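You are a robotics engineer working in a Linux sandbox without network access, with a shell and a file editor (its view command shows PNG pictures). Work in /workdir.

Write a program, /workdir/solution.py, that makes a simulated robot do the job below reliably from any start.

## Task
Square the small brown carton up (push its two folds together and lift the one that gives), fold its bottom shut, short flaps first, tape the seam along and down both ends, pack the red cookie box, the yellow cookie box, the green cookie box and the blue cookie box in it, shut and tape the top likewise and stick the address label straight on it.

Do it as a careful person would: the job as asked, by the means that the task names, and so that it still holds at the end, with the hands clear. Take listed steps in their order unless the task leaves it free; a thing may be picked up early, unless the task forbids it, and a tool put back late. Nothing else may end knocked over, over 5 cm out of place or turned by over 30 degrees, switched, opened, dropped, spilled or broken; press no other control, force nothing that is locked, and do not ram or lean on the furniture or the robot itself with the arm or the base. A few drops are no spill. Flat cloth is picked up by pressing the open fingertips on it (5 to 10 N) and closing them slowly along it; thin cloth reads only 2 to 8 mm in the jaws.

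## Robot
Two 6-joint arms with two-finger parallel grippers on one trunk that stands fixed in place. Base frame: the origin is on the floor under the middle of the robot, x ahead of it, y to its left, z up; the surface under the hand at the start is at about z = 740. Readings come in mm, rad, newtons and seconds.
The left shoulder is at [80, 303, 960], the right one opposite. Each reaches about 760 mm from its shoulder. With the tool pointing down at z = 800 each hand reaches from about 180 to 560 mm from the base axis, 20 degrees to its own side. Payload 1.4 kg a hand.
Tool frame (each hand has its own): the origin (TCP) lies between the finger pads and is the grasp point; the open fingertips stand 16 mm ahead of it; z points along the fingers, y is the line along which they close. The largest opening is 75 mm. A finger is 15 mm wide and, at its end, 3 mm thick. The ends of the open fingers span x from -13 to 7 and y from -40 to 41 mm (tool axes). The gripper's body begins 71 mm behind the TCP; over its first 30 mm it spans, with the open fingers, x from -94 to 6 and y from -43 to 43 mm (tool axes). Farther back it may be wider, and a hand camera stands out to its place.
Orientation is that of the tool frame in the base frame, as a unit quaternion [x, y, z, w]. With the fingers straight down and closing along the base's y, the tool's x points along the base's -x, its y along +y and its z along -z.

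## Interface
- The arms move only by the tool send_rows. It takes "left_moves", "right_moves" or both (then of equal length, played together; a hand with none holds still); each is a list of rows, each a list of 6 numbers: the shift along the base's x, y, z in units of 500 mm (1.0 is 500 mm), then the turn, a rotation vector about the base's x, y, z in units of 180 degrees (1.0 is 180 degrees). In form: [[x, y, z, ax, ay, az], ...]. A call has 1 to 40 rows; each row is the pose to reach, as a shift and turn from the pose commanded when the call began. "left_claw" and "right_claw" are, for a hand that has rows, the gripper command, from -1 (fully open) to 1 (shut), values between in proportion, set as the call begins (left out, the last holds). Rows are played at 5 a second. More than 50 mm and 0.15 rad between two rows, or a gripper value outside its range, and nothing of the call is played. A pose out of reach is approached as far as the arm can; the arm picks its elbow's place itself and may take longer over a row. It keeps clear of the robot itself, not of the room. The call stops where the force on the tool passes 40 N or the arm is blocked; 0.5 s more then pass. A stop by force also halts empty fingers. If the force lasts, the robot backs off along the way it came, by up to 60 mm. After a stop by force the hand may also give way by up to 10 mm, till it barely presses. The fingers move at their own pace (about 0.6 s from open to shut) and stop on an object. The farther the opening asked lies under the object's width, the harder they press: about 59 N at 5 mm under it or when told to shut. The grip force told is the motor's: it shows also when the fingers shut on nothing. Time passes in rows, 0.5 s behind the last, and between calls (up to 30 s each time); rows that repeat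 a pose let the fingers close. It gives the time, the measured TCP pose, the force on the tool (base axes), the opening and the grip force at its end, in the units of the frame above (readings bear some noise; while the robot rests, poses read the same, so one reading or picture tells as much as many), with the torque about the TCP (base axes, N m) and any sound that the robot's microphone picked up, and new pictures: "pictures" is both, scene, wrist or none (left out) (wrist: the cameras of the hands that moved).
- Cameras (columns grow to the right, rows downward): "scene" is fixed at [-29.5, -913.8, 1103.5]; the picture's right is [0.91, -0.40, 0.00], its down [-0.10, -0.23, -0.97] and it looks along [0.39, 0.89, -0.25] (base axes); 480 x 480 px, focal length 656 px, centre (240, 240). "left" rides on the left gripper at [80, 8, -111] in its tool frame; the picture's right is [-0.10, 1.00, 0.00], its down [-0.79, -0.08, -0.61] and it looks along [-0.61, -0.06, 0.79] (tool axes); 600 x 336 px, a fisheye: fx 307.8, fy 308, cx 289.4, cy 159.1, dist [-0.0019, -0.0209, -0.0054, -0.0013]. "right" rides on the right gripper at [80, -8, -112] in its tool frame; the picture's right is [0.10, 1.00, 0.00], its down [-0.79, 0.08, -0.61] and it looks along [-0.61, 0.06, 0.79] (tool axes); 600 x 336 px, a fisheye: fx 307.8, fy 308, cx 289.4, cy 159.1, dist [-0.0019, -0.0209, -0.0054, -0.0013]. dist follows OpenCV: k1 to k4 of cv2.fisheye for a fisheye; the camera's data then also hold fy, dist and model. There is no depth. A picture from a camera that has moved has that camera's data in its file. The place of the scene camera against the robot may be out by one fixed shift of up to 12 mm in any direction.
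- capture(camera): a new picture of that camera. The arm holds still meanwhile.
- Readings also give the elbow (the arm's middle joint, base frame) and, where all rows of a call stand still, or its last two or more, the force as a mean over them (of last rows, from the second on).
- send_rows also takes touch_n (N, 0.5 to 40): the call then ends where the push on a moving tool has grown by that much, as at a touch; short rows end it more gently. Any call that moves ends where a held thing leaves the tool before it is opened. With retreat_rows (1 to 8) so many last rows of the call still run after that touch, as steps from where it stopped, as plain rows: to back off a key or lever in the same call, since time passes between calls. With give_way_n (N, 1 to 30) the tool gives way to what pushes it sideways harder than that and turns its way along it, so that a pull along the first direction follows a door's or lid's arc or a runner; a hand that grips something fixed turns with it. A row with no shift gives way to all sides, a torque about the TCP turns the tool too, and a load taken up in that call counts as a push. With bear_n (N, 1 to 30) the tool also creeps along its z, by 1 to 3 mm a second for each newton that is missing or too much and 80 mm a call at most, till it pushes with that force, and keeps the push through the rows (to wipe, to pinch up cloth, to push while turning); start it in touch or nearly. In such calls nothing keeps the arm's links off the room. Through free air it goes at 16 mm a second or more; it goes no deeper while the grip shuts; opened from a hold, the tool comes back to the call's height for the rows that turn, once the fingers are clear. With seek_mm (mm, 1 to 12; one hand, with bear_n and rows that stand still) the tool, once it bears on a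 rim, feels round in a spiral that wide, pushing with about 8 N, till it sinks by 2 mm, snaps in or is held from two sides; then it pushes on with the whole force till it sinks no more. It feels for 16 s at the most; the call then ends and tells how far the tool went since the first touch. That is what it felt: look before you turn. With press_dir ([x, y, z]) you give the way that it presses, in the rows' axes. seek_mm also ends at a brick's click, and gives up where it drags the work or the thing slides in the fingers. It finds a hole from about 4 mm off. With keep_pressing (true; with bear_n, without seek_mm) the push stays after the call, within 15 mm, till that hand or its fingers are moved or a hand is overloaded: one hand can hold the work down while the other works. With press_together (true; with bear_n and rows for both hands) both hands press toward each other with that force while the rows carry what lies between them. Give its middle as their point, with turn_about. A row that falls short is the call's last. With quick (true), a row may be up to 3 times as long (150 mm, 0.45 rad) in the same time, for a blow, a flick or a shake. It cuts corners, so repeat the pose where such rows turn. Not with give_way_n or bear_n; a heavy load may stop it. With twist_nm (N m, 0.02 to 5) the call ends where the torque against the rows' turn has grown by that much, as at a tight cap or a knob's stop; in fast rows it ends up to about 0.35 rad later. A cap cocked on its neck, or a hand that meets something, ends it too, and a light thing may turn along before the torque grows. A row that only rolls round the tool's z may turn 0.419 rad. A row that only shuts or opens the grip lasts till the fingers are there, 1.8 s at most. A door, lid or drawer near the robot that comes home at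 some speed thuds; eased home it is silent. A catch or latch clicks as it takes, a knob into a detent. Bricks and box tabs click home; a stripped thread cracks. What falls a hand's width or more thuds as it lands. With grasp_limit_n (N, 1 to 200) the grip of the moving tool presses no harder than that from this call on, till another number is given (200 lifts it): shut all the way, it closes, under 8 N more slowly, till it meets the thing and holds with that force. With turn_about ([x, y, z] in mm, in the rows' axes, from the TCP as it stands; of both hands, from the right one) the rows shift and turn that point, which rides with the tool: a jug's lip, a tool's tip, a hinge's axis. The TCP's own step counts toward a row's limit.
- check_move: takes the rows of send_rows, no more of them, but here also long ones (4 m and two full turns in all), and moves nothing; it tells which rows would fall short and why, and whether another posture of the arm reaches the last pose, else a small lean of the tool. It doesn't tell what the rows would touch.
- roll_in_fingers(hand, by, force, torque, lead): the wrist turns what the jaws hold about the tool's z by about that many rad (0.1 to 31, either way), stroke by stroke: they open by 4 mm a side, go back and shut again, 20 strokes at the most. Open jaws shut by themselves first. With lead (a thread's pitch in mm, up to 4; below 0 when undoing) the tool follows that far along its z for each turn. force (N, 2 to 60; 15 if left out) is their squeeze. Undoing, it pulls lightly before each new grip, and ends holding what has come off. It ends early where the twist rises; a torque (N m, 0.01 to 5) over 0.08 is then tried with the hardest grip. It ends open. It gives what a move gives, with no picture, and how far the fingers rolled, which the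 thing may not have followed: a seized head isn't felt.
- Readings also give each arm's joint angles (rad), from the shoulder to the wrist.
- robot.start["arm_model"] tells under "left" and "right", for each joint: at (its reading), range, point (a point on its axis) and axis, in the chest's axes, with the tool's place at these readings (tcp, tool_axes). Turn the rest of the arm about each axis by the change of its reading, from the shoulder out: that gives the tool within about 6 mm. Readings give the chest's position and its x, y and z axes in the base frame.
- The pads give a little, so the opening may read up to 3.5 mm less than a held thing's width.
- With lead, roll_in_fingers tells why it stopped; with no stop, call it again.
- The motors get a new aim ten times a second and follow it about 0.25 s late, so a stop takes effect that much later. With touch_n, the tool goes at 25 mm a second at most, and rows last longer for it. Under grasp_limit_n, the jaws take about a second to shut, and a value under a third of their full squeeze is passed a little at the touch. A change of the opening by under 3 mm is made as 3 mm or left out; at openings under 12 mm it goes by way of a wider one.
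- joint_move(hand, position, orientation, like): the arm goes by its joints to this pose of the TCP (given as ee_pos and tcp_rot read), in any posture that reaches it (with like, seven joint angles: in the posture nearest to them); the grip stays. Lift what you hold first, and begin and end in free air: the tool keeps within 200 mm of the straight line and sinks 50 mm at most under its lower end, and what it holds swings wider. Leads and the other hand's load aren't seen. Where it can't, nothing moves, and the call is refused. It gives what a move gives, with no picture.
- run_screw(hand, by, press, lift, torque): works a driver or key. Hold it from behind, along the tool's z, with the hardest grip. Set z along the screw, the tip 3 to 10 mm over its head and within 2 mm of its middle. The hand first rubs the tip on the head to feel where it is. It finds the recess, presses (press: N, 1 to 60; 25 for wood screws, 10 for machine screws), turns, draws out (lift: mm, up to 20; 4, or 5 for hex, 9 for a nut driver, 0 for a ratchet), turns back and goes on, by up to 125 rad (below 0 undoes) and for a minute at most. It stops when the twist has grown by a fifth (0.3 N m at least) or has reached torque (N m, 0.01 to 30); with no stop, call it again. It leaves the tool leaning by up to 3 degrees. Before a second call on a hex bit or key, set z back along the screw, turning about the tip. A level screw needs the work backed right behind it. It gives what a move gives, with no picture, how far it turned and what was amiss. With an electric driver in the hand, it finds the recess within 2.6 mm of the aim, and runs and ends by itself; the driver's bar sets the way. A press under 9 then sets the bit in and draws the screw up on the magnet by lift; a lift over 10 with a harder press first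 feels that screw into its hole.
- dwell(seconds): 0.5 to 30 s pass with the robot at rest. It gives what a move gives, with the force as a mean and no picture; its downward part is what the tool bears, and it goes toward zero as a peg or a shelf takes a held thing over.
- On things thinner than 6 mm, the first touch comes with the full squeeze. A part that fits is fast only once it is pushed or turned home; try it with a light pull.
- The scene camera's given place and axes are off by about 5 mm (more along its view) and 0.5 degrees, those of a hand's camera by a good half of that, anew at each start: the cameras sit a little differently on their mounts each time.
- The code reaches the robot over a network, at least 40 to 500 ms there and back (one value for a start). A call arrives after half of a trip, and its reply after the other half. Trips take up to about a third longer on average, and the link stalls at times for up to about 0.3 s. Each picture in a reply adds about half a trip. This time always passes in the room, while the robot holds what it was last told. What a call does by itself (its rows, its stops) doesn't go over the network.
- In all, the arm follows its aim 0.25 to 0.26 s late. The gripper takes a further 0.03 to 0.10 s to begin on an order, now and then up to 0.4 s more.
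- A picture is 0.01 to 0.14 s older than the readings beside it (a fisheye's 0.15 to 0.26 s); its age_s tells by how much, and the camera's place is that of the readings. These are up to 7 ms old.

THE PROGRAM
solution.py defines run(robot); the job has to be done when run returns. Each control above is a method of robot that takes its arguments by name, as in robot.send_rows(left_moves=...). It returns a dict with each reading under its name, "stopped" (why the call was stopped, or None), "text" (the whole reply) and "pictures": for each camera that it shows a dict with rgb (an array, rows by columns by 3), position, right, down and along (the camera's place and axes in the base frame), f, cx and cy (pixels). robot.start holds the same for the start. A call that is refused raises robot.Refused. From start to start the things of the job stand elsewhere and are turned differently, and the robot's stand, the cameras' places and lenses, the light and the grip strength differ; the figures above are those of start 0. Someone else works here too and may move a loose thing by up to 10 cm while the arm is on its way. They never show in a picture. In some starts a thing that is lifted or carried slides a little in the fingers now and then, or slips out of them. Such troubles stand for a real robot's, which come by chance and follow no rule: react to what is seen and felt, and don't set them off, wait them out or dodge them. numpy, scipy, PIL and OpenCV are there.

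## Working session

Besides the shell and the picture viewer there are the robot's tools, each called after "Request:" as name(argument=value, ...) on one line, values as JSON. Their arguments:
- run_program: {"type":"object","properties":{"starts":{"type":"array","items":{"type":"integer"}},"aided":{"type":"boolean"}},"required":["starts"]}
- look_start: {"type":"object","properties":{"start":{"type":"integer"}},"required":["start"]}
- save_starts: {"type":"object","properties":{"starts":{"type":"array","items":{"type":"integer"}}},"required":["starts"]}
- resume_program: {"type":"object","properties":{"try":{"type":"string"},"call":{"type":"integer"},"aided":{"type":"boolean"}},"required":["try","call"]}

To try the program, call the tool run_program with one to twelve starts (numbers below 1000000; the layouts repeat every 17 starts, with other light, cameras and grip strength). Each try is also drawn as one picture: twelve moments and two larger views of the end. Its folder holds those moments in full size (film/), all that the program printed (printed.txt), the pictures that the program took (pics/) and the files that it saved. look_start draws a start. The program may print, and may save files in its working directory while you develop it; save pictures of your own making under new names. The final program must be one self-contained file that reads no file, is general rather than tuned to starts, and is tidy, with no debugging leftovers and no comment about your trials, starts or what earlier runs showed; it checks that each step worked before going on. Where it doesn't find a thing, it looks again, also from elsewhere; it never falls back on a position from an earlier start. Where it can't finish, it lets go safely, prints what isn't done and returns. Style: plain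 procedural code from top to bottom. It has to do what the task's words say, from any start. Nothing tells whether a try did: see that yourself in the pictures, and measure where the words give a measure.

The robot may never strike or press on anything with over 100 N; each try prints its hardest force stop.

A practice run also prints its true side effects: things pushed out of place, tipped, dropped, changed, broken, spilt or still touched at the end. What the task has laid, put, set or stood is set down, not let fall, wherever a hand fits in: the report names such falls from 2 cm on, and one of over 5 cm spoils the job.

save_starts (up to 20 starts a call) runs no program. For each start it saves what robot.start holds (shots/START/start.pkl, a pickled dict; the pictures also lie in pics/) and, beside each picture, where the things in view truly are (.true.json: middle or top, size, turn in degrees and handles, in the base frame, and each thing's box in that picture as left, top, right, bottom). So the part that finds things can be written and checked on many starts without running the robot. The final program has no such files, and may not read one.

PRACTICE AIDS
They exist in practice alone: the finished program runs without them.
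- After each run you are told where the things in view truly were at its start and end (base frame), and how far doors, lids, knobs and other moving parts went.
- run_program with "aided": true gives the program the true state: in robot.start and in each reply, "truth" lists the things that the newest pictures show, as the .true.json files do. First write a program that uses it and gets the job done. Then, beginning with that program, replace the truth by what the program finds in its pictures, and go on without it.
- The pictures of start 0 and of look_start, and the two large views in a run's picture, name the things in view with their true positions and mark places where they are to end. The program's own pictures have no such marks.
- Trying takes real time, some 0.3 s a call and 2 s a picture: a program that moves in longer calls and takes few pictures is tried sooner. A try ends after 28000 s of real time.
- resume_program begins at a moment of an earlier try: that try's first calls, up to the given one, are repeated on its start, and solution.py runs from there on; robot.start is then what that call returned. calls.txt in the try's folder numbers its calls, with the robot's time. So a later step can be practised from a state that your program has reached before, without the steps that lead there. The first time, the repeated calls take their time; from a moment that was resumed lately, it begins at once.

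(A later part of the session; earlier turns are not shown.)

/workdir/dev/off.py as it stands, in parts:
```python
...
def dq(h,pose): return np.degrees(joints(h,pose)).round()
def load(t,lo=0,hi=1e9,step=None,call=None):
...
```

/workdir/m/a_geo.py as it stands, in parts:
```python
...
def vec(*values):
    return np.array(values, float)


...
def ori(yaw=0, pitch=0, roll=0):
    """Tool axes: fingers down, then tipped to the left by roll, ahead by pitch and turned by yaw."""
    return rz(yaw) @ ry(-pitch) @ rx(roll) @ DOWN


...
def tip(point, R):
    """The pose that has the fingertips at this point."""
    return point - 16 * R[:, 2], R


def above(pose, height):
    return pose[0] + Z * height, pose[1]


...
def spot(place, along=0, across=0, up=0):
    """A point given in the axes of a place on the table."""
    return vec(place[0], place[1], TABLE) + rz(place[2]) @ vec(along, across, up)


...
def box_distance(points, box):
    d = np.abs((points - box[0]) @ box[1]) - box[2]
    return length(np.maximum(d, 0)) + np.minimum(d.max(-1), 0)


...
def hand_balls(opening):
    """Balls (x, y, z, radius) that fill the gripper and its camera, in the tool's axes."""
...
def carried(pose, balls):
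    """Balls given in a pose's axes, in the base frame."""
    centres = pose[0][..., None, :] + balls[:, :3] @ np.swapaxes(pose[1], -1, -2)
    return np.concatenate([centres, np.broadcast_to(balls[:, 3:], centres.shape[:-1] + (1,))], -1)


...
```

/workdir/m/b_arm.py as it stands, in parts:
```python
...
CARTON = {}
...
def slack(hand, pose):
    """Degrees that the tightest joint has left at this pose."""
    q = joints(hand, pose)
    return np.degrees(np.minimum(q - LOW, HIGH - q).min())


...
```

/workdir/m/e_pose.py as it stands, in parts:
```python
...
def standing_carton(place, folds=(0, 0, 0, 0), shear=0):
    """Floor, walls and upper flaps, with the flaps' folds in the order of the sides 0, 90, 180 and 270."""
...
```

```bash
cd /workdir; cat m/a_geo.py m/e_pose.py m/z_run.py; cat dev/off.py
```

```text
"""Erects, tapes, fills, shuts and labels a small carton with two arms.

Lengths are in mm, forces in N, joint angles in rad and all other angles in degrees.
A pose is (position, axes), a place is (x, y, yaw) and a box is (centre, axes, half size).
"""
import re
from contextlib import contextmanager, suppress

import cv2
import numpy as np
from scipy.ndimage import map_coordinates
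from scipy.optimize import least_squares
from scipy.spatial.transform import Rotation

HANDS = ('left', 'right')
OTHER = {'left': 'right', 'right': 'left'}
SIDE = {'left': 1, 'right': -1}
TABLE = 740.
X, Y, Z = np.eye(3)
DOWN = np.diag([-1., 1, -1])


# ---------------------------------------------------------------- geometry

def vec(*values):
    return np.array(values, float)


def length(v):
    return np.linalg.norm(v, axis=-1)


def unit(v):
    return v / length(v)[..., None]


def wrap(angle, period=360):
    return (angle + period / 2) % period - period / 2


def spin(axis, radians):
    """Rotation matrices about one coordinate axis."""
    i, j = (axis + 1) % 3, (axis + 2) % 3
    R = np.zeros(np.shape(radians) + (3, 3))
    R[..., axis, axis] = 1
    R[..., i, i] = R[..., j, j] = np.cos(radians)
    R[..., j, i] = np.sin(radians)
    R[..., i, j] = -R[..., j, i]
    return R


def rx(angle):
    return spin(0, np.radians(angle))


def ry(angle):
    return spin(1, np.radians(angle))


def rz(angle):
    return spin(2, np.radians(angle))


def heading(yaw):
    return rz(yaw)[..., 0]


def yaw_of(v):
    return np.degrees(np.arctan2(v[1], v[0]))


def rotvec(R):
    return Rotation.from_matrix(R).as_rotvec()


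def rotation(v):
    return Rotation.from_rotvec(v).as_matrix()


def ori(yaw=0, pitch=0, roll=0):
    """Tool axes: fingers down, then tipped to the left by roll, ahead by pitch and turned by yaw."""
    return rz(yaw) @ ry(-pitch) @ rx(roll) @ DOWN


def axes(z, x):
    z = unit(z)
    x = unit(x - z * (x @ z))
    return np.c_[x, np.cross(z, x), z]


def tip(point, R):
    """The pose that has the fingertips at this point."""
    return point - 16 * R[:, 2], R


def above(pose, height):
    return pose[0] + Z * height, pose[1]


def behind(pose, distance):
    return pose[0] - pose[1][:, 2] * distance, pose[1]


def spot(place, along=0, across=0, up=0):
    """A point given in the axes of a place on the table."""
    return vec(place[0], place[1], TABLE) + rz(place[2]) @ vec(along, across, up)


def block(place, centre, size):
    return spot(place, *centre), rz(place[2]), vec(*size) / 2


def box_distance(points, box):
    d = np.abs((points - box[0]) @ box[1]) - box[2]
    return length(np.maximum(d, 0)) + np.minimum(d.max(-1), 0)


def between(a, b, s):
    """The pose, with its joint preload, at the fraction s of the way from a to b."""
    return a[0] + (b[0] - a[0]) * s, rotation(rotvec(b[1] @ a[1].T) * s) @ a[1], a[2] + (b[2] - a[2]) * s


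# ---------------------------------------------------------------- arm model

LOW = np.radians([-148, -42, 28, -88, 2, -118])
HIGH = np.radians([173, 118, 175, 88, 178, 118])
PARKED = np.radians([10, -25, 90, 55, 90, 0])
JOINT_AXES = (2, 1, 1, 1, 2, 0)
JOINT_ZERO = np.radians([0, 0, 90, 0, 90, 0])
LINKS = np.array([(20, 0, 0), (0, 0, 264), (245, 0, 60), (74, 0, 0), (35.3, 0, 0), (131, 0, -44)])
STIFFNESS = vec(80, 80, 80, 10, 10, 10) * 1000
FRICTION = np.radians([.25, .6, .55, .4, .45, .35])
FINGER = np.array([(16, 2.5, -7), (4, 3.5, -15), (-8, 5, -25), (-18, 9, -35), (-36, 17, -55), (-52, 25, -97),
                   (-65, 25, -97)])


def shoulder(hand):
    return vec(60, 300 * SIDE[hand], 960)


def senses(hand):
    return vec(-SIDE[hand], 1, 1, 1, SIDE[hand], -SIDE[hand])


def frames(hand, q):
    """Poses of the six links and, last, of the tool; q may hold many sets of joint angles."""
    angles = (q - JOINT_ZERO) * senses(hand)
    p, R, out = shoulder(hand), np.eye(3), []
    for k in range(6):
        R = R @ spin(JOINT_AXES[k], angles[..., k])
        out.append((p, R))
        p = p + R @ LINKS[k]
    return out + [(p, R @ ry(90))]


def solve(hand, p, R):
    """Joint angles for a tool pose; beyond its reach the arm comes out stretched, outside its limits."""
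    w = p - 166.3 * R[:, 2] - 44 * R[:, 0] - shoulder(hand)
    swing = np.arctan2(w[1], w[0])
    R = spin(2, -swing) @ R
    yaw, pitch = np.arcsin(np.clip(R[1, 2], -1, 1)), np.arctan2(-R[2, 2], R[0, 2])
    r, z = np.hypot(w[0], w[1]) - 20 - 74 * np.cos(pitch), w[2] + 74 * np.sin(pitch)
    upper, fore = length(LINKS[1:3])
    elbow = np.arccos(np.clip((r * r + z * z - upper ** 2 - fore ** 2) / (2 * upper * fore), -1, 1))
    q2 = np.arctan2(r, z) - np.arctan2(fore * np.sin(elbow), upper + fore * np.cos(elbow))
    q3 = elbow + np.arctan2(60, 245) - np.pi / 2
    rest = (spin(1, pitch) @ spin(2, yaw)).T @ R
    angles = vec(swing, q2, q3, wrap(pitch - q2 - q3, 2 * np.pi), yaw, np.arctan2(rest[2, 1], rest[1, 1]))
    return angles * senses(hand) + JOINT_ZERO


def finger_points(opening, side):
    return np.array([(x, side * (opening / 2 + y), z) for z, thick, back in FINGER for x in (back, 7) for y in (0, thick)])


def hand_balls(opening):
    """Balls (x, y, z, radius) that fill the gripper and its camera, in the tool's axes."""
    balls = [(x, side * (opening + thick) / 2, z, thick / 2) for z, thick, back in FINGER[:-1] for side in (1, -1)
             for x in np.linspace(back + thick / 2, 7 - thick / 2, 2 + int(-back / 40))]
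    balls += [(x, y, -77, 13) for x in (-85, -58, -32, -5) for y in (-31, 0, 31)]
    balls += [(-44, 0, z, 31) for z in (-110, -135, -160, -185)]
    return np.array(balls + [(-84, 0, -105, 14), (15, 0, -125, 8), (50, 0, -125, 8), (90, 0, -124, 23)])


def carried(pose, balls):
    """Balls given in a pose's axes, in the base frame."""
    centres = pose[0][..., None, :] + balls[:, :3] @ np.swapaxes(pose[1], -1, -2)
    return np.concatenate([centres, np.broadcast_to(balls[:, 3:], centres.shape[:-1] + (1,))], -1)


def arm_balls(links):
    """Balls that fill the upper arm, and those that fill the forearm and wrist."""
    upper = carried(links[1], np.array([(0, 0, z, 45) for z in (0, 55, 110, 165, 215, 264)]))
    fore = carried(links[2], np.array([(x, 0, 60, 40) for x in (50, 100, 150, 200, 245)]))
    wrist = carried(links[3], np.array([(40, 0, 40, 36), (74, 0, 60, 38)]))
    return upper, np.concatenate([fore, wrist], -2)


def ball_gap(a, b):
    gaps = length(a[..., :, None, :3] - b[..., None, :, :3]) - a[..., :, None, 3] - b[..., None, :, 3]
    return gaps.min((-1, -2))


# ---------------------------------------------------------------- the carton's shape, and poses of the hands

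RIGHT, FAR, LEFT, NEAR = 0, 90, 180, 270
ROLLER = vec(142, -52, 0)
GUN_BALLS = np.array([(x, -18, 0, 15) for x in range(-140, -20, 22)] + [(142, -52, z, 11.5) for z in (-18, 0, 18)]
                     + [(*heading(yaw)[:2] * 34 + (35, 8), z, 22) for yaw in range(0, 360, 45) for z in (-12, 12)]
                     + [(110, -28, z, 18) for z in (-12, 12)])


def flap_point(hinge, out, fold, radius, off):
    """A point at a radius from a flap's hinge and off its inner face."""
    return hinge + rz(out) @ ry(-fold) @ vec(off, 0, radius)


def hinge_of(place, side, along=0):
    """A point on the upper hinge of the wall that faces side degrees off the carton's long axis."""
    long_wall = side % 180 != 0
    return spot((place[0], place[1], place[2] + side), 75 if long_wall else 100, along, CARTON['rim'] - 3 * (not long_wall))


def standing_carton(place, folds=(0, 0, 0, 0), shear=0):
    """Floor, walls and upper flaps, with the flaps' folds in the order of the sides 0, 90, 180 and 270."""
    boxes = [block(place, (0, 0, 3), (200, 150, 6))] * (CARTON['rim'] < 150)
    for k, fold in enumerate(folds):
        long_wall = k % 2
        out = place[2] + 90 * k + shear * (not long_wall)
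        hinge = spot(place, up=CARTON['rim'] - 3 * (not long_wall)) + heading(place[2] + 90 * k + shear * long_wall) * (100, 75)[long_wall]
        half = (75, 100)[long_wall]
        height = hinge[2] - TABLE
        boxes.append((hinge + heading(out) * 1.5 - Z * height / 2, rz(out), vec(1.5, half + 1, height / 2)))
        boxes.append((flap_point(hinge, out, fold, 37.5, 1.5), rz(out) @ ry(-fold), vec(1.5, half + 1, 37.5)))
    return boxes


def pinch(hand, hinge, out, fold, slant, radius):
    """Pose that pinches a flap at a radius from its hinge, the fingers slanted along the flap from the hand's side."""
    R = rz(out) @ ry(-fold) @ rx(-SIDE[hand] * slant)
    return flap_point(hinge, out, fold, radius, 1.5), R @ axes(-Z, Y * SIDE[hand])


def gun_axes(way, lift):
    """Axes of the upright gun that rolls toward the yaw way, its handle leading at the angle lift."""
    return rz(way) @ ry(-lift) @ np.c_[-X, Z, Y]


def gun_pose(roller, R, push=np.zeros(3)):
    """Pose of the right hand that bears the gun with its roller here, pushing with this force."""
    origin = roller - R @ ROLLER
    pose = origin + R @ GUN['grip'][0], R @ GUN['grip'][1]
    return pushing('right', pose, (origin + R @ vec(14, -3, 0), 5 * Z), (roller, push))


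def hold_gun(grip):
    GUN['grip'] = grip
    ARM['right']['load'] = np.c_[(GUN_BALLS[:, :3] - grip[0]) @ grip[1], GUN_BALLS[:, 3]]


STEPS = [('finding the things', survey), ('laying the carton straight', lay_flat_straight),
         ('squaring the carton up', square_up), ('standing it bottom up', stand_on_its_top),
         ('folding its bottom shut', fold_shut), ('taking the tape gun', take_gun), ('taping the bottom', tape_seam),
         ('laying the tape gun aside', park_gun), ('turning the carton over', turn_over), ('packing the cookie boxes', pack),
         ('folding the top shut', fold_shut), ('taking the tape gun again', take_gun), ('taping the top', tape_seam),
         ('laying the tape gun down', lay_gun_down), ('sticking the label on', stick_label), ('putting the tape gun back', return_gun)]


def let_go(hand):
    """Set down what a hand carries, open it and draw it back."""
    if hand == 'right' and 'taken' in GUN and 'gun' not in SOLID and ARM[hand]['holds']:
        put_gun_down(GUN['taken'])
    elif len(ARM[hand]['load']):
        with suppress(RuntimeError):
            shift(hand, Z * (TABLE + 38 - aim(hand)[0][2]), touch_n=8)
    grip(hand, min(opening(hand) + 15, 75))
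    drop_load(hand)
    go(hand, above(behind(aim(hand), 45), 25))


def run(robot):
    begin(robot)
    for number, (_, step) in enumerate(STEPS):
        try:
            step()
        except (RuntimeError, robot.Refused) as trouble:
            print(f'Stopped because {trouble}. Not done: ' + ', '.join(name for name, _ in STEPS[number:]) + '.')
            for hand in HANDS:
                with suppress(RuntimeError, robot.Refused):
                    let_go(hand)
            return
    print('The carton is packed, taped and labelled.')
# offline use: exec(open('/workdir/dev/off.py').read())
import glob,pickle,time,sys,os
for _f in sorted(glob.glob('/workdir/m/*.py')): exec(compile(open(_f).read(),_f,'exec'))
np.set_printoptions(precision=1, suppress=True, linewidth=190)
exec(compile(open('/workdir/dev/dev.py').read().replace('RESUME_DATA','None').replace('OPTIONS','{}'),'dev.py','exec'))
DEV['off']=True
class _R: pass
def setup(s=0):
    r=_R(); r.start=pickle.load(open(f'/workdir/shots/{s}/start.pkl','rb')); begin(r)
setup()
def mont(ims,c=2,s=1,out='/workdir/view/a.png'):
    ims=[cv2.resize(np.ascontiguousarray(i if i.ndim==3 else np.dstack([np.clip(i*255,0,255)]*3)).astype(np.uint8),None,fx=s,fy=s,interpolation=cv2.INTER_AREA) for i in ims]
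    ims+=[ims[0]*0]*(-len(ims)%c)
    cv2.imwrite(out,np.vstack([np.hstack(ims[i:i+c]) for i in range(0,len(ims),c)])[...,::-1])
def dq(h,pose): return np.degrees(joints(h,pose)).round()
def load(t,lo=0,hi=1e9,step=None,call=None):
    saved,raw,st=pickle.load(open(glob.glob(f'/workdir/runs/{t}/state.pkl')[-1],'rb'))
    if step is not None: st=pickle.loads(saved[step])
    if call is not None: st=pickle.loads(zlib.decompress(saved[-1-call]))
    DEV['T']=st.get('T',{})
    for k,v in STORES().items(): v.clear(); v.update(st.get(k,{}))
    if 'carton' in PLACE: set_carton()
    out=[]
    for n,h,p,now,T in raw:
        if lo<=n<=hi:
            NOW.update(now); v=develop(h,dict(p,rgb=cv2.imdecode(p['rgb'],1))); v.update(n=n,T=T); out.append(v); DEV['T']=T
    return out
class Dry:
    "a robot that does exactly what it is told"
    def send_rows(self,**a):
        r={k:v for k,v in NOW.items() if k.startswith(('left_','right_','t'))}; r.update(stopped=None,text='')
        for h in HANDS:
            if h+'_moves' in a:
                p,R,_=ARM[h]['sent']; row=np.array(a[h+'_moves'][-1]); p=p+row[:3]*500; R=rotation(row[3:]*np.pi)@R
                r[h+'_ee_pos']=p; r[h+'_tcp_rot']=Rotation.from_matrix(R).as_quat()
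                if h in DEV['lastpose']: r[h+'_joint angles']=np.insert(joints(h,DEV['lastpose'][h]),2,0)
            if h+'_claw' in a: r[h+'_opening']=max((1-a[h+'_claw'])*37.5,DEV.get('held',2))
        o=[]
        for h,L in DEV['track'].items():
            q=np.array([joints(h,p) for p in L]); w=r[h+'_opening']; names=list(SOLID)+['arm']
            g={k:round(float(clearance(h,q,w,[x for x in names if x!=k]).min())) for k in names}
            if len(DEV['track'])==2: g['arm']=round(min(float(ball_gap(*[np.concatenate(body(k,joints(k,DEV['track'][k][i]),r[k+'_opening'])) for k in HANDS]))-25 for i in range(len(L))))
            m=np.degrees(np.minimum(q-LOW,HIGH-q).min(0)); g={k:v for k,v in g.items() if v<DEV.get('thr',15) and k not in DEV.get('mute',())}
            if m.min()<DEV.get('sthr',12) or g: o.append('%s J%d:%.0f %s'%(h[0],m.argmin()+1,m.min(),' '.join('%s=%d'%x for x in g.items())))
        DEV['track']={}
        if o:
            f=[f for f in traceback.extract_stack() if '/m/' in f.filename and 'b_arm' not in f.filename]
            print('  ',f and '%s:%d'%(f[-1].name,f[-1].lineno),' | '.join(o))
        return r
def dry(**k):
    global watch
    ROBOT['link']=Dry(); DEV.update(dry=True,track={},lastpose={},**k)
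    def watch(h,pose): DEV['track'].setdefault(h,[]).append(pose); DEV['lastpose'][h]=pose
    for h in HANDS: NOW[h+'_joint angles']=np.insert(joints(h,aim(h)),2,0)
def scene(s,leaf=(680,50,0)):
    sys.path.insert(0,'/workdir/tools'); from lay import layout
    setup(); T=layout(s)
    for c in COOKIES: t=T[c+' cookie box']; put(c,(*t['centre'][:2],t['yaw']))
    t=T.get('red tape gun',dict(centre=(400,-270),yaw=8)); put('gun',(*t['centre'][:2],t['yaw'])); GUN['home']=PLACE['gun']
    t=T['address label']; put('label',(*t['centre'][:2],t['yaw']+90)); put('leaflet',leaf)
    t=T.get('small brown carton',dict(centre=(430,80),yaw=-90)); put('flat',(*spot((*t['centre'][:2],t['yaw']),75)[:2],t['yaw']))
    SOLID['wall']=[block((0,0,0),(0,800*s,500),(3000,400,1000)) for s in (1,-1)]
    mark_table()
    for h in HANDS: ARM[h].update(aim=home(h)+(0,),sent=home(h)+(0,))
def home(h): return pose_at(h,PARKED)
```

```bash
cd /workdir; tools/l 141_start77 76 130 | cut -c1-170 | head -50; ls runs/141_start77 | head -30; sed -n 66,76p runs/141_start77/calls.txt | cut -c1-400
```

```text
#77 green [227. 377.5 102.4] 0.78 miss [-4. 1.5 -0.6]
#80 green [227.2 376.2 102.1] 0.91 miss [-3.8 0.2 -0.9]
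#80 draw green [227.2 376.2 102.1] left [103.4 -37.6 0. ] [-12.1 -0.8 152.2 27.9 88.6 -78.8]
#85 drawn [231. 376. 759.] y103.0 t0
#88 weak green [446.6 342.6 160. ] 0.06
#90 green [227.2 376.8 102.2] 0.77 miss [-3.8 0.8 -0.8]
#93 green [227.4 376.2 102.3] 0.91 miss [-3.6 0.2 -0.7]
#93 draw green [227.4 376.2 102.3] left [103.4 -37.6 0. ] [-12. -0.7 152.2 27.9 88.6 -78.8]
#98 drawn [231. 376. 759.] y103.0 t0
#101 weak green [446.8 354.6 20. ] 0.06
#103 green [227. 377.3 102. ] 0.80 miss [-4. 1.3 -1. ]
#106 green [227.2 376. 102.1] 0.91 miss [-3.8 -0. -0.9]
#106 draw green [227.2 376. 102.1] left [103.4 -37.6 0. ] [-12. -0.8 152.2 27.9 88.6 -78.8]
#111 drawn [231. 376. 759.] y103.0 t0
#114 weak green [442.6 354.4 20. ] 0.07
#116 green [226.9 377.4 101.9] 0.76 miss [-4.1 1.4 -1.1]
#119 green [227.7 376. 102. ] 0.88 miss [-3.3 -0. -1. ]
#119 draw green [227.7 376. 102. ] left [103.4 -37.6 0. ] [-12. -0.7 152.1 27.9 88.6 -78.8]
#124 drawn [231. 376. 759.] y103.0 t0
#127 weak green [447. 350.4 20. ] 0.06
#129 green [227.2 377. 102.1] 0.73 miss [-3.8 1. -0.9]
calls.txt
film
film.png
fit064_01.jpg
fit064_02.jpg
fit064_03.jpg
fit064_04.jpg
fit064_05.jpg
fit064_06.jpg
fit064_07.jpg
fit064_08.jpg
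fit067_09.jpg
fit077_10.jpg
fit080_11.jpg
fit090_12.jpg
fit093_13.jpg
fit103_14.jpg
fit106_15.jpg
fit116_16.jpg
fit119_17.jpg
fit129_18.jpg
fit132_19.jpg
fit142_20.jpg
fit145_21.jpg
fit155_22.jpg
fit158_23.jpg
fit168_24.jpg
fit171_25.jpg
fit181_26.jpg
log.txt
66 143.1 s send_rows
67 143.3 s capture
68 145.3 s send_rows
69 147.6 s send_rows
70 149.5 s send_rows
71 154.1 s send_rows
72 155.2 s send_rows
73 156.1 s send_rows
74 159.1 s send_rows
75 159.3 s capture
76 163.4 s send_rows
```

```bash
cd /workdir; cat dev/dev.py; grep -h -A1 "draw " runs/1[2-4]*/log.txt | cut -c1-150 | grep -v '^--' | head -70
```

```text
import pickle, base64, zlib, time, traceback
np.set_printoptions(precision=1, suppress=True, linewidth=190)
DEV = dict(n=0, T={}, now={}, off=False, fits=[], opt=OPTIONS, resume=RESUME_DATA, saved={}, low={}, views=[], nfit=0)
def fmt(a): return ('%.1f' % a if abs(a) >= 2 else '%.2f' % a) if isinstance(a, (float, np.floating)) else ' '.join(str(a).split()).replace('[ ', '[')
def log(*a):
    s = '#%d ' % DEV['n'] + ' '.join(map(fmt, a))
    if DEV['off']: print(s)
    else: open('log.txt', 'a').write(s + '\n')
def why(h, q, w=None):
    names = list(SOLID) + ['arm']; g = {k: round(float(clearance(h, q, w, [x for x in names if x != k]))) for k in names}
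    return {k: v for k, v in sorted(g.items(), key=lambda x: x[1])[:2]}
def watch(h, pose):
    s = slack(h, pose)
    if s < min(3, DEV['low'].get(h, (9,))[0]): DEV['low'][h] = (s, np.degrees(joints(h, pose)).round())
def show_fit(views, boxes, found):
    ims = []
    for v, (m, e, n, _) in list(zip(views, found))[-(99 if DEV['off'] else 4):]:
        im = v['rgb'].copy(); im[v['open'] < .5] //= 2
        for p in e: cv2.circle(im, np.round(p).astype(int).tolist(), 2, (255, 0, 255), -1)
        for p in pixels(v, mark_points(boxes, m)[0]): cv2.circle(im, np.round(p).astype(int).tolist(), 1, (0, 255, 0), -1)
        ims.append(im)
    DEV['fits'] = ims
    if not DEV['off'] and ims:
        DEV['nfit'] += 1; cv2.imwrite('fit%03d_%02d.jpg' % (DEV['n'], DEV['nfit'] % 100), np.hstack(ims)[..., ::-1])
def _note(r):
    if r.get('truth') is not None:
        DEV['now'] = {t['name'].replace('small brown carton', 'c').replace(' cookie box', '').replace('red tape ', '').replace('address ', '').strip(): {k: v for k, v in t.items() if k != 'box'} for t in r['truth']}; DEV['T'].update(DEV['now'])
_ask = ask
def keep(): DEV['saved'][-DEV['n'] - 1] = zlib.compress(pickle.dumps(dict(STORES(), n=DEV['n'], T=DEV['T'], step=DEV.get('step'))))
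def ask(control, **a):
    if not DEV['off']: keep()
    r = _ask(control, **a); DEV['n'] += 1; _note(r)
    odd = [k + ': ' + str(r[k]) for k in r if not k.startswith(('left_', 'right_', 'chest', 'left joints', 'right joints', 'stop')) and k not in ('t', 'text', 'pictures', 'truth', 'taken')]
    if control == 'check_move': log('?', r['text'][:110])
    elif odd or r['stopped']: log('!', r['stopped'] or '', *odd)
    for h, v in DEV['low'].items(): log('low slack', h, *v)
    DEV['low'] = {}
    return r
_develop = develop
def develop(hand, picture):
    if not DEV['off']: DEV['views'].append((DEV['n'], hand, dict(picture, rgb=cv2.imencode('.png', picture['rgb'])[1]), {k: v for k, v in NOW.items() if k not in ('pictures', 'truth', 'text', 'arm_model', 'view')}, dict(DEV['T'])))
    return _develop(hand, picture)
def truth(name):
    t = DEV['T'].get(name)
    return t and '%s%s y%s t%s' % ('' if name in DEV['now'] else '(old)', vec(*t['centre']), t.get('yaw'), t.get('tilt'))
STORES = lambda: {k: v for k, v in globals().items() if k in ('ARM', 'PLACE', 'SOLID', 'CARTON', 'GUN', 'ROOM')}
def run(robot):
    begin(robot); _note(robot.start); first = 0
    if DEV['resume']:
        st = pickle.loads(zlib.decompress(base64.b64decode(DEV['resume'])))
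        for k, v in STORES().items(): v.clear(); v.update(st.get(k, {}))
        if 'carton' in PLACE: set_carton()
        DEV['n'] = st['n']; DEV['T'] = {**st['T'], **DEV['T']}; first = DEV['opt'].get('first', st['step'])
    try:
        for k in range(first, len(STEPS) + 1):
            DEV['step'] = k; DEV['saved'][k] = pickle.dumps(dict(STORES(), n=DEV['n'], T=DEV['T'], step=k))
            if k == len(STEPS) or k == DEV['opt'].get('stop'): print('OK to', k, '#', DEV['n']); break
            log('==', k, STEPS[k][0], 't %.0f cpu %.0f' % (NOW['t'], time.process_time())); STEPS[k][1](*STEPS[k][2:])
        if 'probe' in globals(): probe()
    except Exception as e:
        log(repr(e) + str([(f.name, f.line[:40]) for f in traceback.extract_tb(e.__traceback__)][:0:-1]) if not isinstance(e, RuntimeError) else 'FAIL %s %s' % (e, [f.name for f in traceback.extract_tb(e.__traceback__)][1:])); print('FAIL', k, '#', DEV['n'], str(e)[:100])
    keep(); pickle.dump((DEV['saved'], DEV['views'], STORES()), open('state.pkl', 'wb'))
def tplace(name):
    T = DEV['T']
    if name == 'flat':
        if 'c' not in T: return None
        p = vec(*T['c']['centre'][:2], T['c']['yaw']); return vec(*spot(p, 75)[:2], p[2])
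    if name == 'carton': return tcarton() and vec(*tcarton()[0][:2], tcarton()[1])
    t = T.get({'leaflet': 'carton leaflet'}.get(name, name))
    return t and vec(*t['centre'][:2], t['yaw'] + 90 * (name in ('label', 'leaflet')))
def miss(name, place):
    t = tplace(name)
    if t is None: return ''
    d = place[:3] - t; d[2] = wrap(d[2], 180 if name in COOKIES + ('carton',) else 360); return 'miss ' + fmt(d)
def tcarton():
    T = DEV['T']
    if 'c left wall' not in T or 'c right wall' not in T: return None
    a, b = vec(*T['c left wall']['centre']), vec(*T['c right wall']['centre']); return (a + b) / 2, yaw_of(b - a)
def state(tag='', hands=HANDS):
    T = DEV['now']; o = []
    for h in hands:
        d = where(h)[0] + 16 * where(h)[1][:, 2] - aim(h)[0] - 16 * aim(h)[1][:, 2]
        o.append('%s d%s F%s w%.0f' % (h[0], fmt(d.round().astype(int)), fmt(np.round(NOW[h + '_ft_force']).astype(int)), opening(h)))
    if 'c left wall' in T and 'c right wall' in T: o.append('mid %s y%.0f' % (fmt(tcarton()[0].round().astype(int)), tcarton()[1]))
    if 'c' in T: o.append('t%s' % T['c']['tilt'])
    w = [T[k]['now'] if k != 'c back wall' else 180 - T[k]['now'] for k in ('c left wall', 'c right wall', 'c back wall') if k in T]
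    if w: o.append('th%.0f' % w[0])
    o += [k.split()[1][0].upper() + k.split()[2][0] + '%.0f' % T[k]['now'] for k in sorted(T) if 'flap' in k and abs(T[k]['now']) > 2.5 and (abs(T[k]['now'] - 90) > 2.5 or CARTON.get('rim') == 175 or 'top' in k)]
    if not DEV.get('dry'): log(tag, *o)
def gunstate(tag=''):
    if DEV.get('dry') or 'c inside' not in DEV['T']: return
    p, R = where('right'); G = R @ GUN['grip'][1].T; o = p - G @ GUN['grip'][0]; t = DEV['T']['gun']; c = DEV['T']['c inside']
    m = tcarton(); T = DEV['now']
    F = rz(m[1] + 180 * (abs(wrap(m[1] + 90)) < 90)); top = vec(*m[0][:2], TABLE + CARTON['rim'] + 3); r = (o + G @ ROLLER - top) @ F
    d = vec(*t['handles'][0]) - t['centre']; e = np.degrees(np.arctan2(d[2], length(d[:2]))) + 10.95
    e0 = np.degrees(np.arctan2(-G[2, 0], -G[:, 0] @ F[:, 0]))
    tr = (t['centre'] + G @ rz(e - e0) @ ROLLER - top + 2 * Z) @ F if 0 else (t['centre'] + rotation(-F[:, 1] * np.radians(e - e0)) @ G @ ROLLER - top + 2 * Z) @ F
    log(tag, 'rol', r.round().astype(int), 'true', tr.round().astype(int), 'e%.0f t%s' % (e, t['tilt']), 'c', m[0][:2].round().astype(int), round(m[1]),
        *[k.split()[1][0].upper() + k.split()[2][0] + '%.0f' % T[k]['now'] for k in sorted(T) if 'flap' in k and abs(T[k]['now']) > 2.5 and abs(T[k]['now'] - 90) > 2.5])
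#78 draw blue [681.1 -14.9 97.3] left [-19.1 108.3 0. ] [21.9 72.1 46.2 21.5 84.1 85.4]
#86 blue [668.4 79.3 97.4] 0.89 miss [2.4 1.3 0.4]
#75 draw green [685.2 217.8 95.2] left [-103.4 37.6 0. ] [3.4 60.4 64. 20.8 88.7 85.1]
#83 weak green [625.8 215.4 80. ] 0.36
#85 draw green [652.9 219. 94.5] left [-103.4 37.6 0. ] [3.7 62.9 53.5 40.8 89.5 84.7]
#93 weak green [573.5 176.6 65. ] 0.33
#76 draw blue [679.5 -14.8 97.3] right [-40. 69.3 0. ] [20.7 76.4 37.6 27.5 88. 84.9]
#84 blue [652. 51.1 97.7] 0.73 miss [2. -0.9 0.7]
#70 draw green [686.9 219. 93.9] left [-110. 0. 0.] [3.2 60.9 63.1 21.3 88.8 85.3]
#78 weak green [648.9 219. 95. ] 0.39
#78 draw green [650.1 216. 94.2] left [-110. 0. 0.] [4. 62.2 54.9 40.2 89.6 85. ]
#86 weak green [628.1 248. 55. ] 0.28
#559 draw gun [629.3 -308.3 93.1] right [-75.2 27.4 0. ] [5.1 56.3 63. 39.8 89.8 -87.9]
#563 drawn [577. -292. 769.] y79.0 t0
#566 draw gun [575.1 -291.2 80.3] right [-9.6 54.2 0. ] [7.5 44.5 85. 29.6 89.9 -87.4]
#570 drawn [579. -238. 769.] y76.0 t0
#75 draw green [687.8 219.3 94.2] left [-103.4 37.6 0. ] [3.3 61.1 62.8 21.5 89. 85.5]
#80 drawn [591. 253. 759.] y96.0 t0
#156 draw blue [598.7 200.1 94.2] left [17.5 -30.3 0. ] [5.2 55.9 69. 37.8 88.5 87.1]
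#161 drawn [616. 304. 759.] y-149.0 t0
#78 draw blue [677.4 -13.5 97.6] left [-40. 69.3 0. ] [21.8 77.1 36.1 26.5 84.2 85. ]
#83 drawn [646. 47. 759.] y97.0 t0
#78 draw green [689.2 215.6 95.2] left [-103.4 37.6 0. ] [3.6 61.9 61.6 21.9 89. 85.5]
#83 drawn [593. 252. 759.] y95.0 t0
#78 draw green [689.1 216.1 94.6] left [-103.4 37.6 0. ] [3.6 61.8 61.9 21.7 89. 85.5]
#83 drawn [595. 252. 759.] y95.0 t0
#67 draw green [224.6 377.5 102.1] left [103.4 -37.6 0. ] [-12.6 -1.2 152.6 27.9 88.6 -78.6]
#72 drawn [231. 376. 759.] y103.0 t0
#80 draw green [227.2 376.2 102.1] left [103.4 -37.6 0. ] [-12.1 -0.8 152.2 27.9 88.6 -78.8]
#85 drawn [231. 376. 759.] y103.0 t0
#93 draw green [227.4 376.2 102.3] left [103.4 -37.6 0. ] [-12. -0.7 152.2 27.9 88.6 -78.8]
#98 drawn [231. 376. 759.] y103.0 t0
#106 draw green [227.2 376. 102.1] left [103.4 -37.6 0. ] [-12. -0.8 152.2 27.9 88.6 -78.8]
#111 drawn [231. 376. 759.] y103.0 t0
#119 draw green [227.7 376. 102. ] left [103.4 -37.6 0. ] [-12. -0.7 152.1 27.9 88.6 -78.8]
#124 drawn [231. 376. 759.] y103.0 t0
#132 draw green [227.3 376.1 102.2] left [103.4 -37.6 0. ] [-12. -0.8 152.2 27.9 88.6 -78.8]
#137 drawn [231. 376. 759.] y103.0 t0
#145 draw green [227.4 375.6 102.4] left [103.4 -37.6 0. ] [-11.8 -0.8 152.2 27.9 88.6 -78.8]
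#150 drawn [231. 376. 759.] y103.0 t0
#158 draw green [225. 377.3 102.1] left [103.4 -37.6 0. ] [-12.6 -1.1 152.5 27.9 88.6 -78.7]
#163 drawn [231. 376. 759.] y103.0 t0
#171 draw green [227.3 376.3 102.2] left [103.4 -37.6 0. ] [-12.1 -0.8 152.2 27.9 88.6 -78.8]
#176 drawn [231. 376. 759.] y103.0 t0
```

```bash
cd /workdir; grep -h " pressed " runs/1[34][0-9]*/log.txt | cut -c1-150 | tail -42
cat > /tmp/a.py <<'E'
exec(open('/workdir/dev/off.py').read())
load('141_start72',call=199)
place=vec(412,-23,-90)
for rim in (175,101):
  CARTON['rim']=rim
  for ac,pitch in ((-25,28),(-18,28),(-15,28),(-22,20),(-18,24),(-15,24),(-20,16)):
    p=tip(spot(place,0,ac,rim-2),ori(place[2]+90,pitch))
    b=carried(p,hand_balls(75))
    o=[]
    for far in (0,25,40,58):
        B=standing_carton(place,(88,far,88,0))[-8:]
        o.append(round((box_distance(b[:,:3],B[3])-b[:,3]).min()))
    print(rim,ac,pitch,'slack',round(slack('left',p)),round(slack('left',above(p,60))),round(slack('left',above(p,85))),dq('left',above(p,85)),'far',o,'near',round((box_distance(b[:,:3],B[7])-b[:,3]).min()))
E
tools/o
```

```text
#546 pressed [1.6 1.9 0.6] 0.96 [377. -23. 843.] y2.0 t0 (array([408. , -25.5, 791. ]), np.float64(-88.3070215623711))
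#177 pressed l d[-3 0 0] F[1 0 6] w74 r d[2 1 -3] F[1 0 1] w2 mid [409 -23 865] y-89 t90 th88 Bb-6 Lb94 Rb95
#404 pressed l d[-3 0 0] F[1 0 8] w75 r d[2 0 -1] F[-2 0 2] w2 mid [411 -20 791] y-88 t90 th87 Ft-6 Lt94 Rt94
#524 pressed [2.3 2.5 0.4] 0.85 [378. -21. 843.] y2.0 t0 (array([407.5, -21.5, 791. ]), np.float64(-88.58905917961727))
#186 pressed l d[-3 0 -1] F[0 0 6] w75 r d[3 0 -3] F[1 -2 1] w2 mid [410 -20 865] y-89 t90 th88 Bb-6 Lb94 Rb95
#434 pressed l d[-4 1 0] F[0 0 4] w75 r d[0 1 -2] F[-1 0 1] w2 mid [412 -24 792] y-86 t90 th87 Ft-6 Lt94 Rt94
#554 pressed [1.7 -0.6 -0.7] 0.99 [380. -26. 843.] y2.0 t0 (array([410. , -24.5, 791. ]), np.float64(-87.74320607354893))
#208 pressed l d[-4 1 1] F[0 0 5] w75 r d[3 1 -3] F[0 0 1] w2 mid [414 -24 865] y-90 t90 th88 Bb-5 Lb94 Rb96
#436 pressed l d[-5 1 1] F[1 0 7] w75 r d[0 1 -1] F[-2 0 3] w2 mid [413 -20 792] y-89 t90 th87 Ft-6 Lt94 Rt94
#557 pressed [5.3 1.3 1.5] 0.62 [384. -21. 843.] y1.0 t0 (array([411., -23., 791.]), np.float64(-90.0))
#174 pressed l d[-4 1 -1] F[1 0 6] w75 r d[3 -1 -2] F[-2 1 0] w2 mid [414 -24 865] y-89 t90 th88 Bb-6 Lb94 Rb95
#417 pressed l d[-4 0 0] F[0 0 5] w75 r d[1 1 -1] F[-1 -1 1] w2 mid [408 -19 791] y-86 t90 th87 Ft-6 Lt94 Rt94
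#537 pressed [2.2 1.2 -0.3] 0.98 [378. -21. 843.] y3.0 t0 (array([407.5, -20.5, 791. ]), np.float64(-86.89833597013154))
#196 pressed l d[-4 0 0] F[0 1 6] w75 r d[2 0 -5] F[0 0 0] w2 mid [414 -24 865] y-88 t90 th88 Bb-7 Lb94 Rb94
#440 pressed l d[-3 0 11] F[0 0 11] w75 r d[1 0 -2] F[1 -1 2] w2 mid [412 -22 791] y-86 t90 th87 Ft-6 Lt83 Rt84
#561 pressed [-2.2 3.2 -0.7] 1.00 [377. -20. 843.] y3.0 t0 (array([410. , -23.5, 791. ]), np.float64(-86.6169942086694))
#168 pressed l d[-2 0 0] F[0 -1 4] w75 r d[2 2 -2] F[1 -1 4] w2 mid [410 -23 865] y-89 t90 th88 Bb-6 Lb93 Rb94
#187 pressed l d[2 1 16] F[0 0 12] w75 r d[3 0 -3] F[0 -1 2] w2 mid [413 -22 865] y-89 t90 th87 Bb-6 Fb4 Lb94 Rb86
#432 pressed l d[-3 1 2] F[0 1 6] w74 r d[1 0 -3] F[0 0 1] w2 mid [412 -24 792] y-85 t90 th87 Ft-6 Lt93 Rt94
#550 pressed [-0.6 4.8 0. ] 1.00 [379. -22. 844.] y4.0 t2 (array([411., -25., 791.]), np.float64(-86.60028584087674))
#168 pressed l d[-1 -1 8] F[-1 0 8] w75 r d[2 2 -3] F[0 1 1] w2 mid [413 -21 865] y-88 t90 th88 Bb-6 Lb87 Rb87
#400 pressed l d[-4 0 -1] F[0 0 2] w75 r d[2 -1 1] F[1 -2 4] w2 mid [412 -21 791] y-86 t90 th87 Ft-6 Lt91 Rt92
#520 pressed [-0.3 9.5 0.3] 1.00 [376. -11. 843.] y3.0 t0 (array([408.5, -20. , 791. ]), np.float64(-86.88301140087984))
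#207 pressed l d[4 0 15] F[0 -1 13] w75 r d[2 0 -2] F[0 0 1] w2 mid [416 -24 865] y-89 t90 th87 Bb-6 Fb5 Lb92 Rb86
#451 pressed l d[-3 1 1] F[0 0 4] w75 r d[0 0 -2] F[-2 -1 2] w2 mid [414 -22 792] y-86 t90 th87 Ft-6 Lt93 Rt94
#571 pressed [-2.7 6.6 -0.6] 1.00 [377. -19. 843.] y4.0 t0 (array([410.5, -23.5, 791. ]), np.float64(-85.77400182204154))
#201 pressed l d[-1 -4 12] F[2 -2 9] w75 r d[3 1 -2] F[-2 0 2] w2 mid [410 -22 865] y-89 t90 th87 Bb-6 Lb88 Rb86
#192 pressed l d[-3 1 0] F[1 0 4] w75 r d[2 2 -3] F[0 0 2] w2 mid [412 -24 865] y-89 t90 th88 Bb-6 Lb93 Rb94
#437 pressed l d[-3 1 1] F[1 1 4] w75 r d[1 2 -1] F[-2 0 2] w2 mid [410 -22 791] y-86 t90 th87 Ft-5 Lt94 Rt94
#557 pressed [-1.4 9.3 -0.2] 1.00 [377. -16. 843.] y4.0 t0 (array([409., -24., 791.]), np.float64(-86.03534527714389))
#169 pressed l d[0 -1 10] F[2 -1 10] w75 r d[2 1 -1] F[1 1 1] w2 mid [420 -18 865] y-87 t90 th87 Bb-6 Lb88 Rb86
#412 pressed l d[-3 1 0] F[0 -1 2] w75 r d[0 -1 -1] F[-1 -1 3] w2 mid [412 -22 791] y-86 t90 th87 Ft-7 Lt93 Rt93
#531 pressed [1.2 0.3 -0.9] 1.00 [378. -26. 843.] y-1.0 t0 (array([408. , -26.5, 791. ]), np.float64(-90.0))
#179 pressed l d[-3 0 0] F[2 -1 7] w75 r d[2 1 -2] F[-1 0 2] w2 mid [414 -24 865] y-89 t90 th88 Bb-6 Lb94 Rb95
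#413 pressed l d[-4 2 0] F[1 1 5] w75 r d[0 1 -1] F[-1 1 2] w2 mid [410 -24 791] y-86 t90 th87 Ft-6 Lt94 Rt94
#534 pressed [-1.9 3.4 -0.5] 0.96 [376. -20. 843.] y2.0 t0 (array([408.5, -23.5, 791. ]), np.float64(-87.4614554016012))
#168 pressed l d[1 1 14] F[-1 1 7] w75 r d[2 1 -4] F[1 0 3] w2 mid [412 -22 865] y-89 t90 th87 Bb-6 Fb4 Lb92 Rb86
#413 pressed l d[-4 -1 1] F[-1 1 4] w75 r d[0 0 -3] F[1 -1 3] w2 mid [415 -24 791] y-85 t90 th87 Ft-6 Lt93 Rt93
#533 pressed [0.4 5.2 -0.2] 1.00 [383. -20. 843.] y4.0 t0 (array([413., -25., 791.]), np.float64(-86.60028584087674))
#168 pressed l d[-4 1 -3] F[0 1 2] w75 r d[1 1 -2] F[-1 1 2] w2 mid [412 -18 866] y-89 t91 th87 Bb-6 Lb94 Rb94
#403 pressed l d[-4 2 -2] F[0 0 1] w75 r d[0 0 -5] F[-1 -1 2] w2 mid [412 -22 791] y-86 t90 th87 Ft-6 Lt92 Rt92
#523 pressed [-3.2 -1.6 -1.1] 0.95 [374. -24. 843.] y1.0 t0 (array([408. , -23.5, 791. ]), np.float64(-88.3070215623711))
175 -25 28 slack 38 25 18 [ 51.  31.  58.  70. 112.  46.] far [49, 27, 27, 21] near 0
175 -18 28 slack 38 24 18 [ 50.  32.  56.  70. 112.  45.] far [43, 23, 21, 14] near 6
175 -15 28 slack 38 24 17 [ 50.  33.  55.  71. 112.  45.] far [40, 21, 18, 11] near 9
175 -22 20 slack 29 14 5 [ 48.  40.  41.  83. 106.  45.] far [31, 12, 15, 12] near 16
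175 -18 24 slack 33 19 12 [ 49.  36.  48.  76. 109.  45.] far [35, 17, 16, 11] near 13
175 -15 24 slack 33 19 11 [ 48.  37.  47.  77. 109.  45.] far [32, 15, 13, 8] near 16
175 -20 16 slack 23 7 -5 [ 46.  49.  24.  93. 103.  44.] far [22, 5, 8, 7] near 24
101 -25 28 slack 53 41 36 [ 51.  29.  78.  52. 112.  46.] far [49, 27, 27, 21] near 0
101 -18 28 slack 53 41 36 [ 50.  30.  76.  52. 112.  45.] far [43, 23, 21, 14] near 6
101 -15 28 slack 53 41 36 [ 50.  30.  76.  52. 112.  45.] far [40, 21, 18, 11] near 9
101 -22 20 slack 44 32 26 [ 48.  35.  66.  62. 106.  45.] far [31, 12, 15, 12] near 16
101 -18 24 slack 48 36 31 [ 49.  33.  71.  57. 109.  45.] far [35, 17, 16, 11] near 13
101 -15 24 slack 48 36 31 [ 48.  33.  70.  57. 109.  45.] far [32, 15, 13, 8] near 16
101 -20 16 slack 39 26 21 [ 46.  39.  60.  67. 103.  44.] far [22, 5, 8, 7] near 24
```

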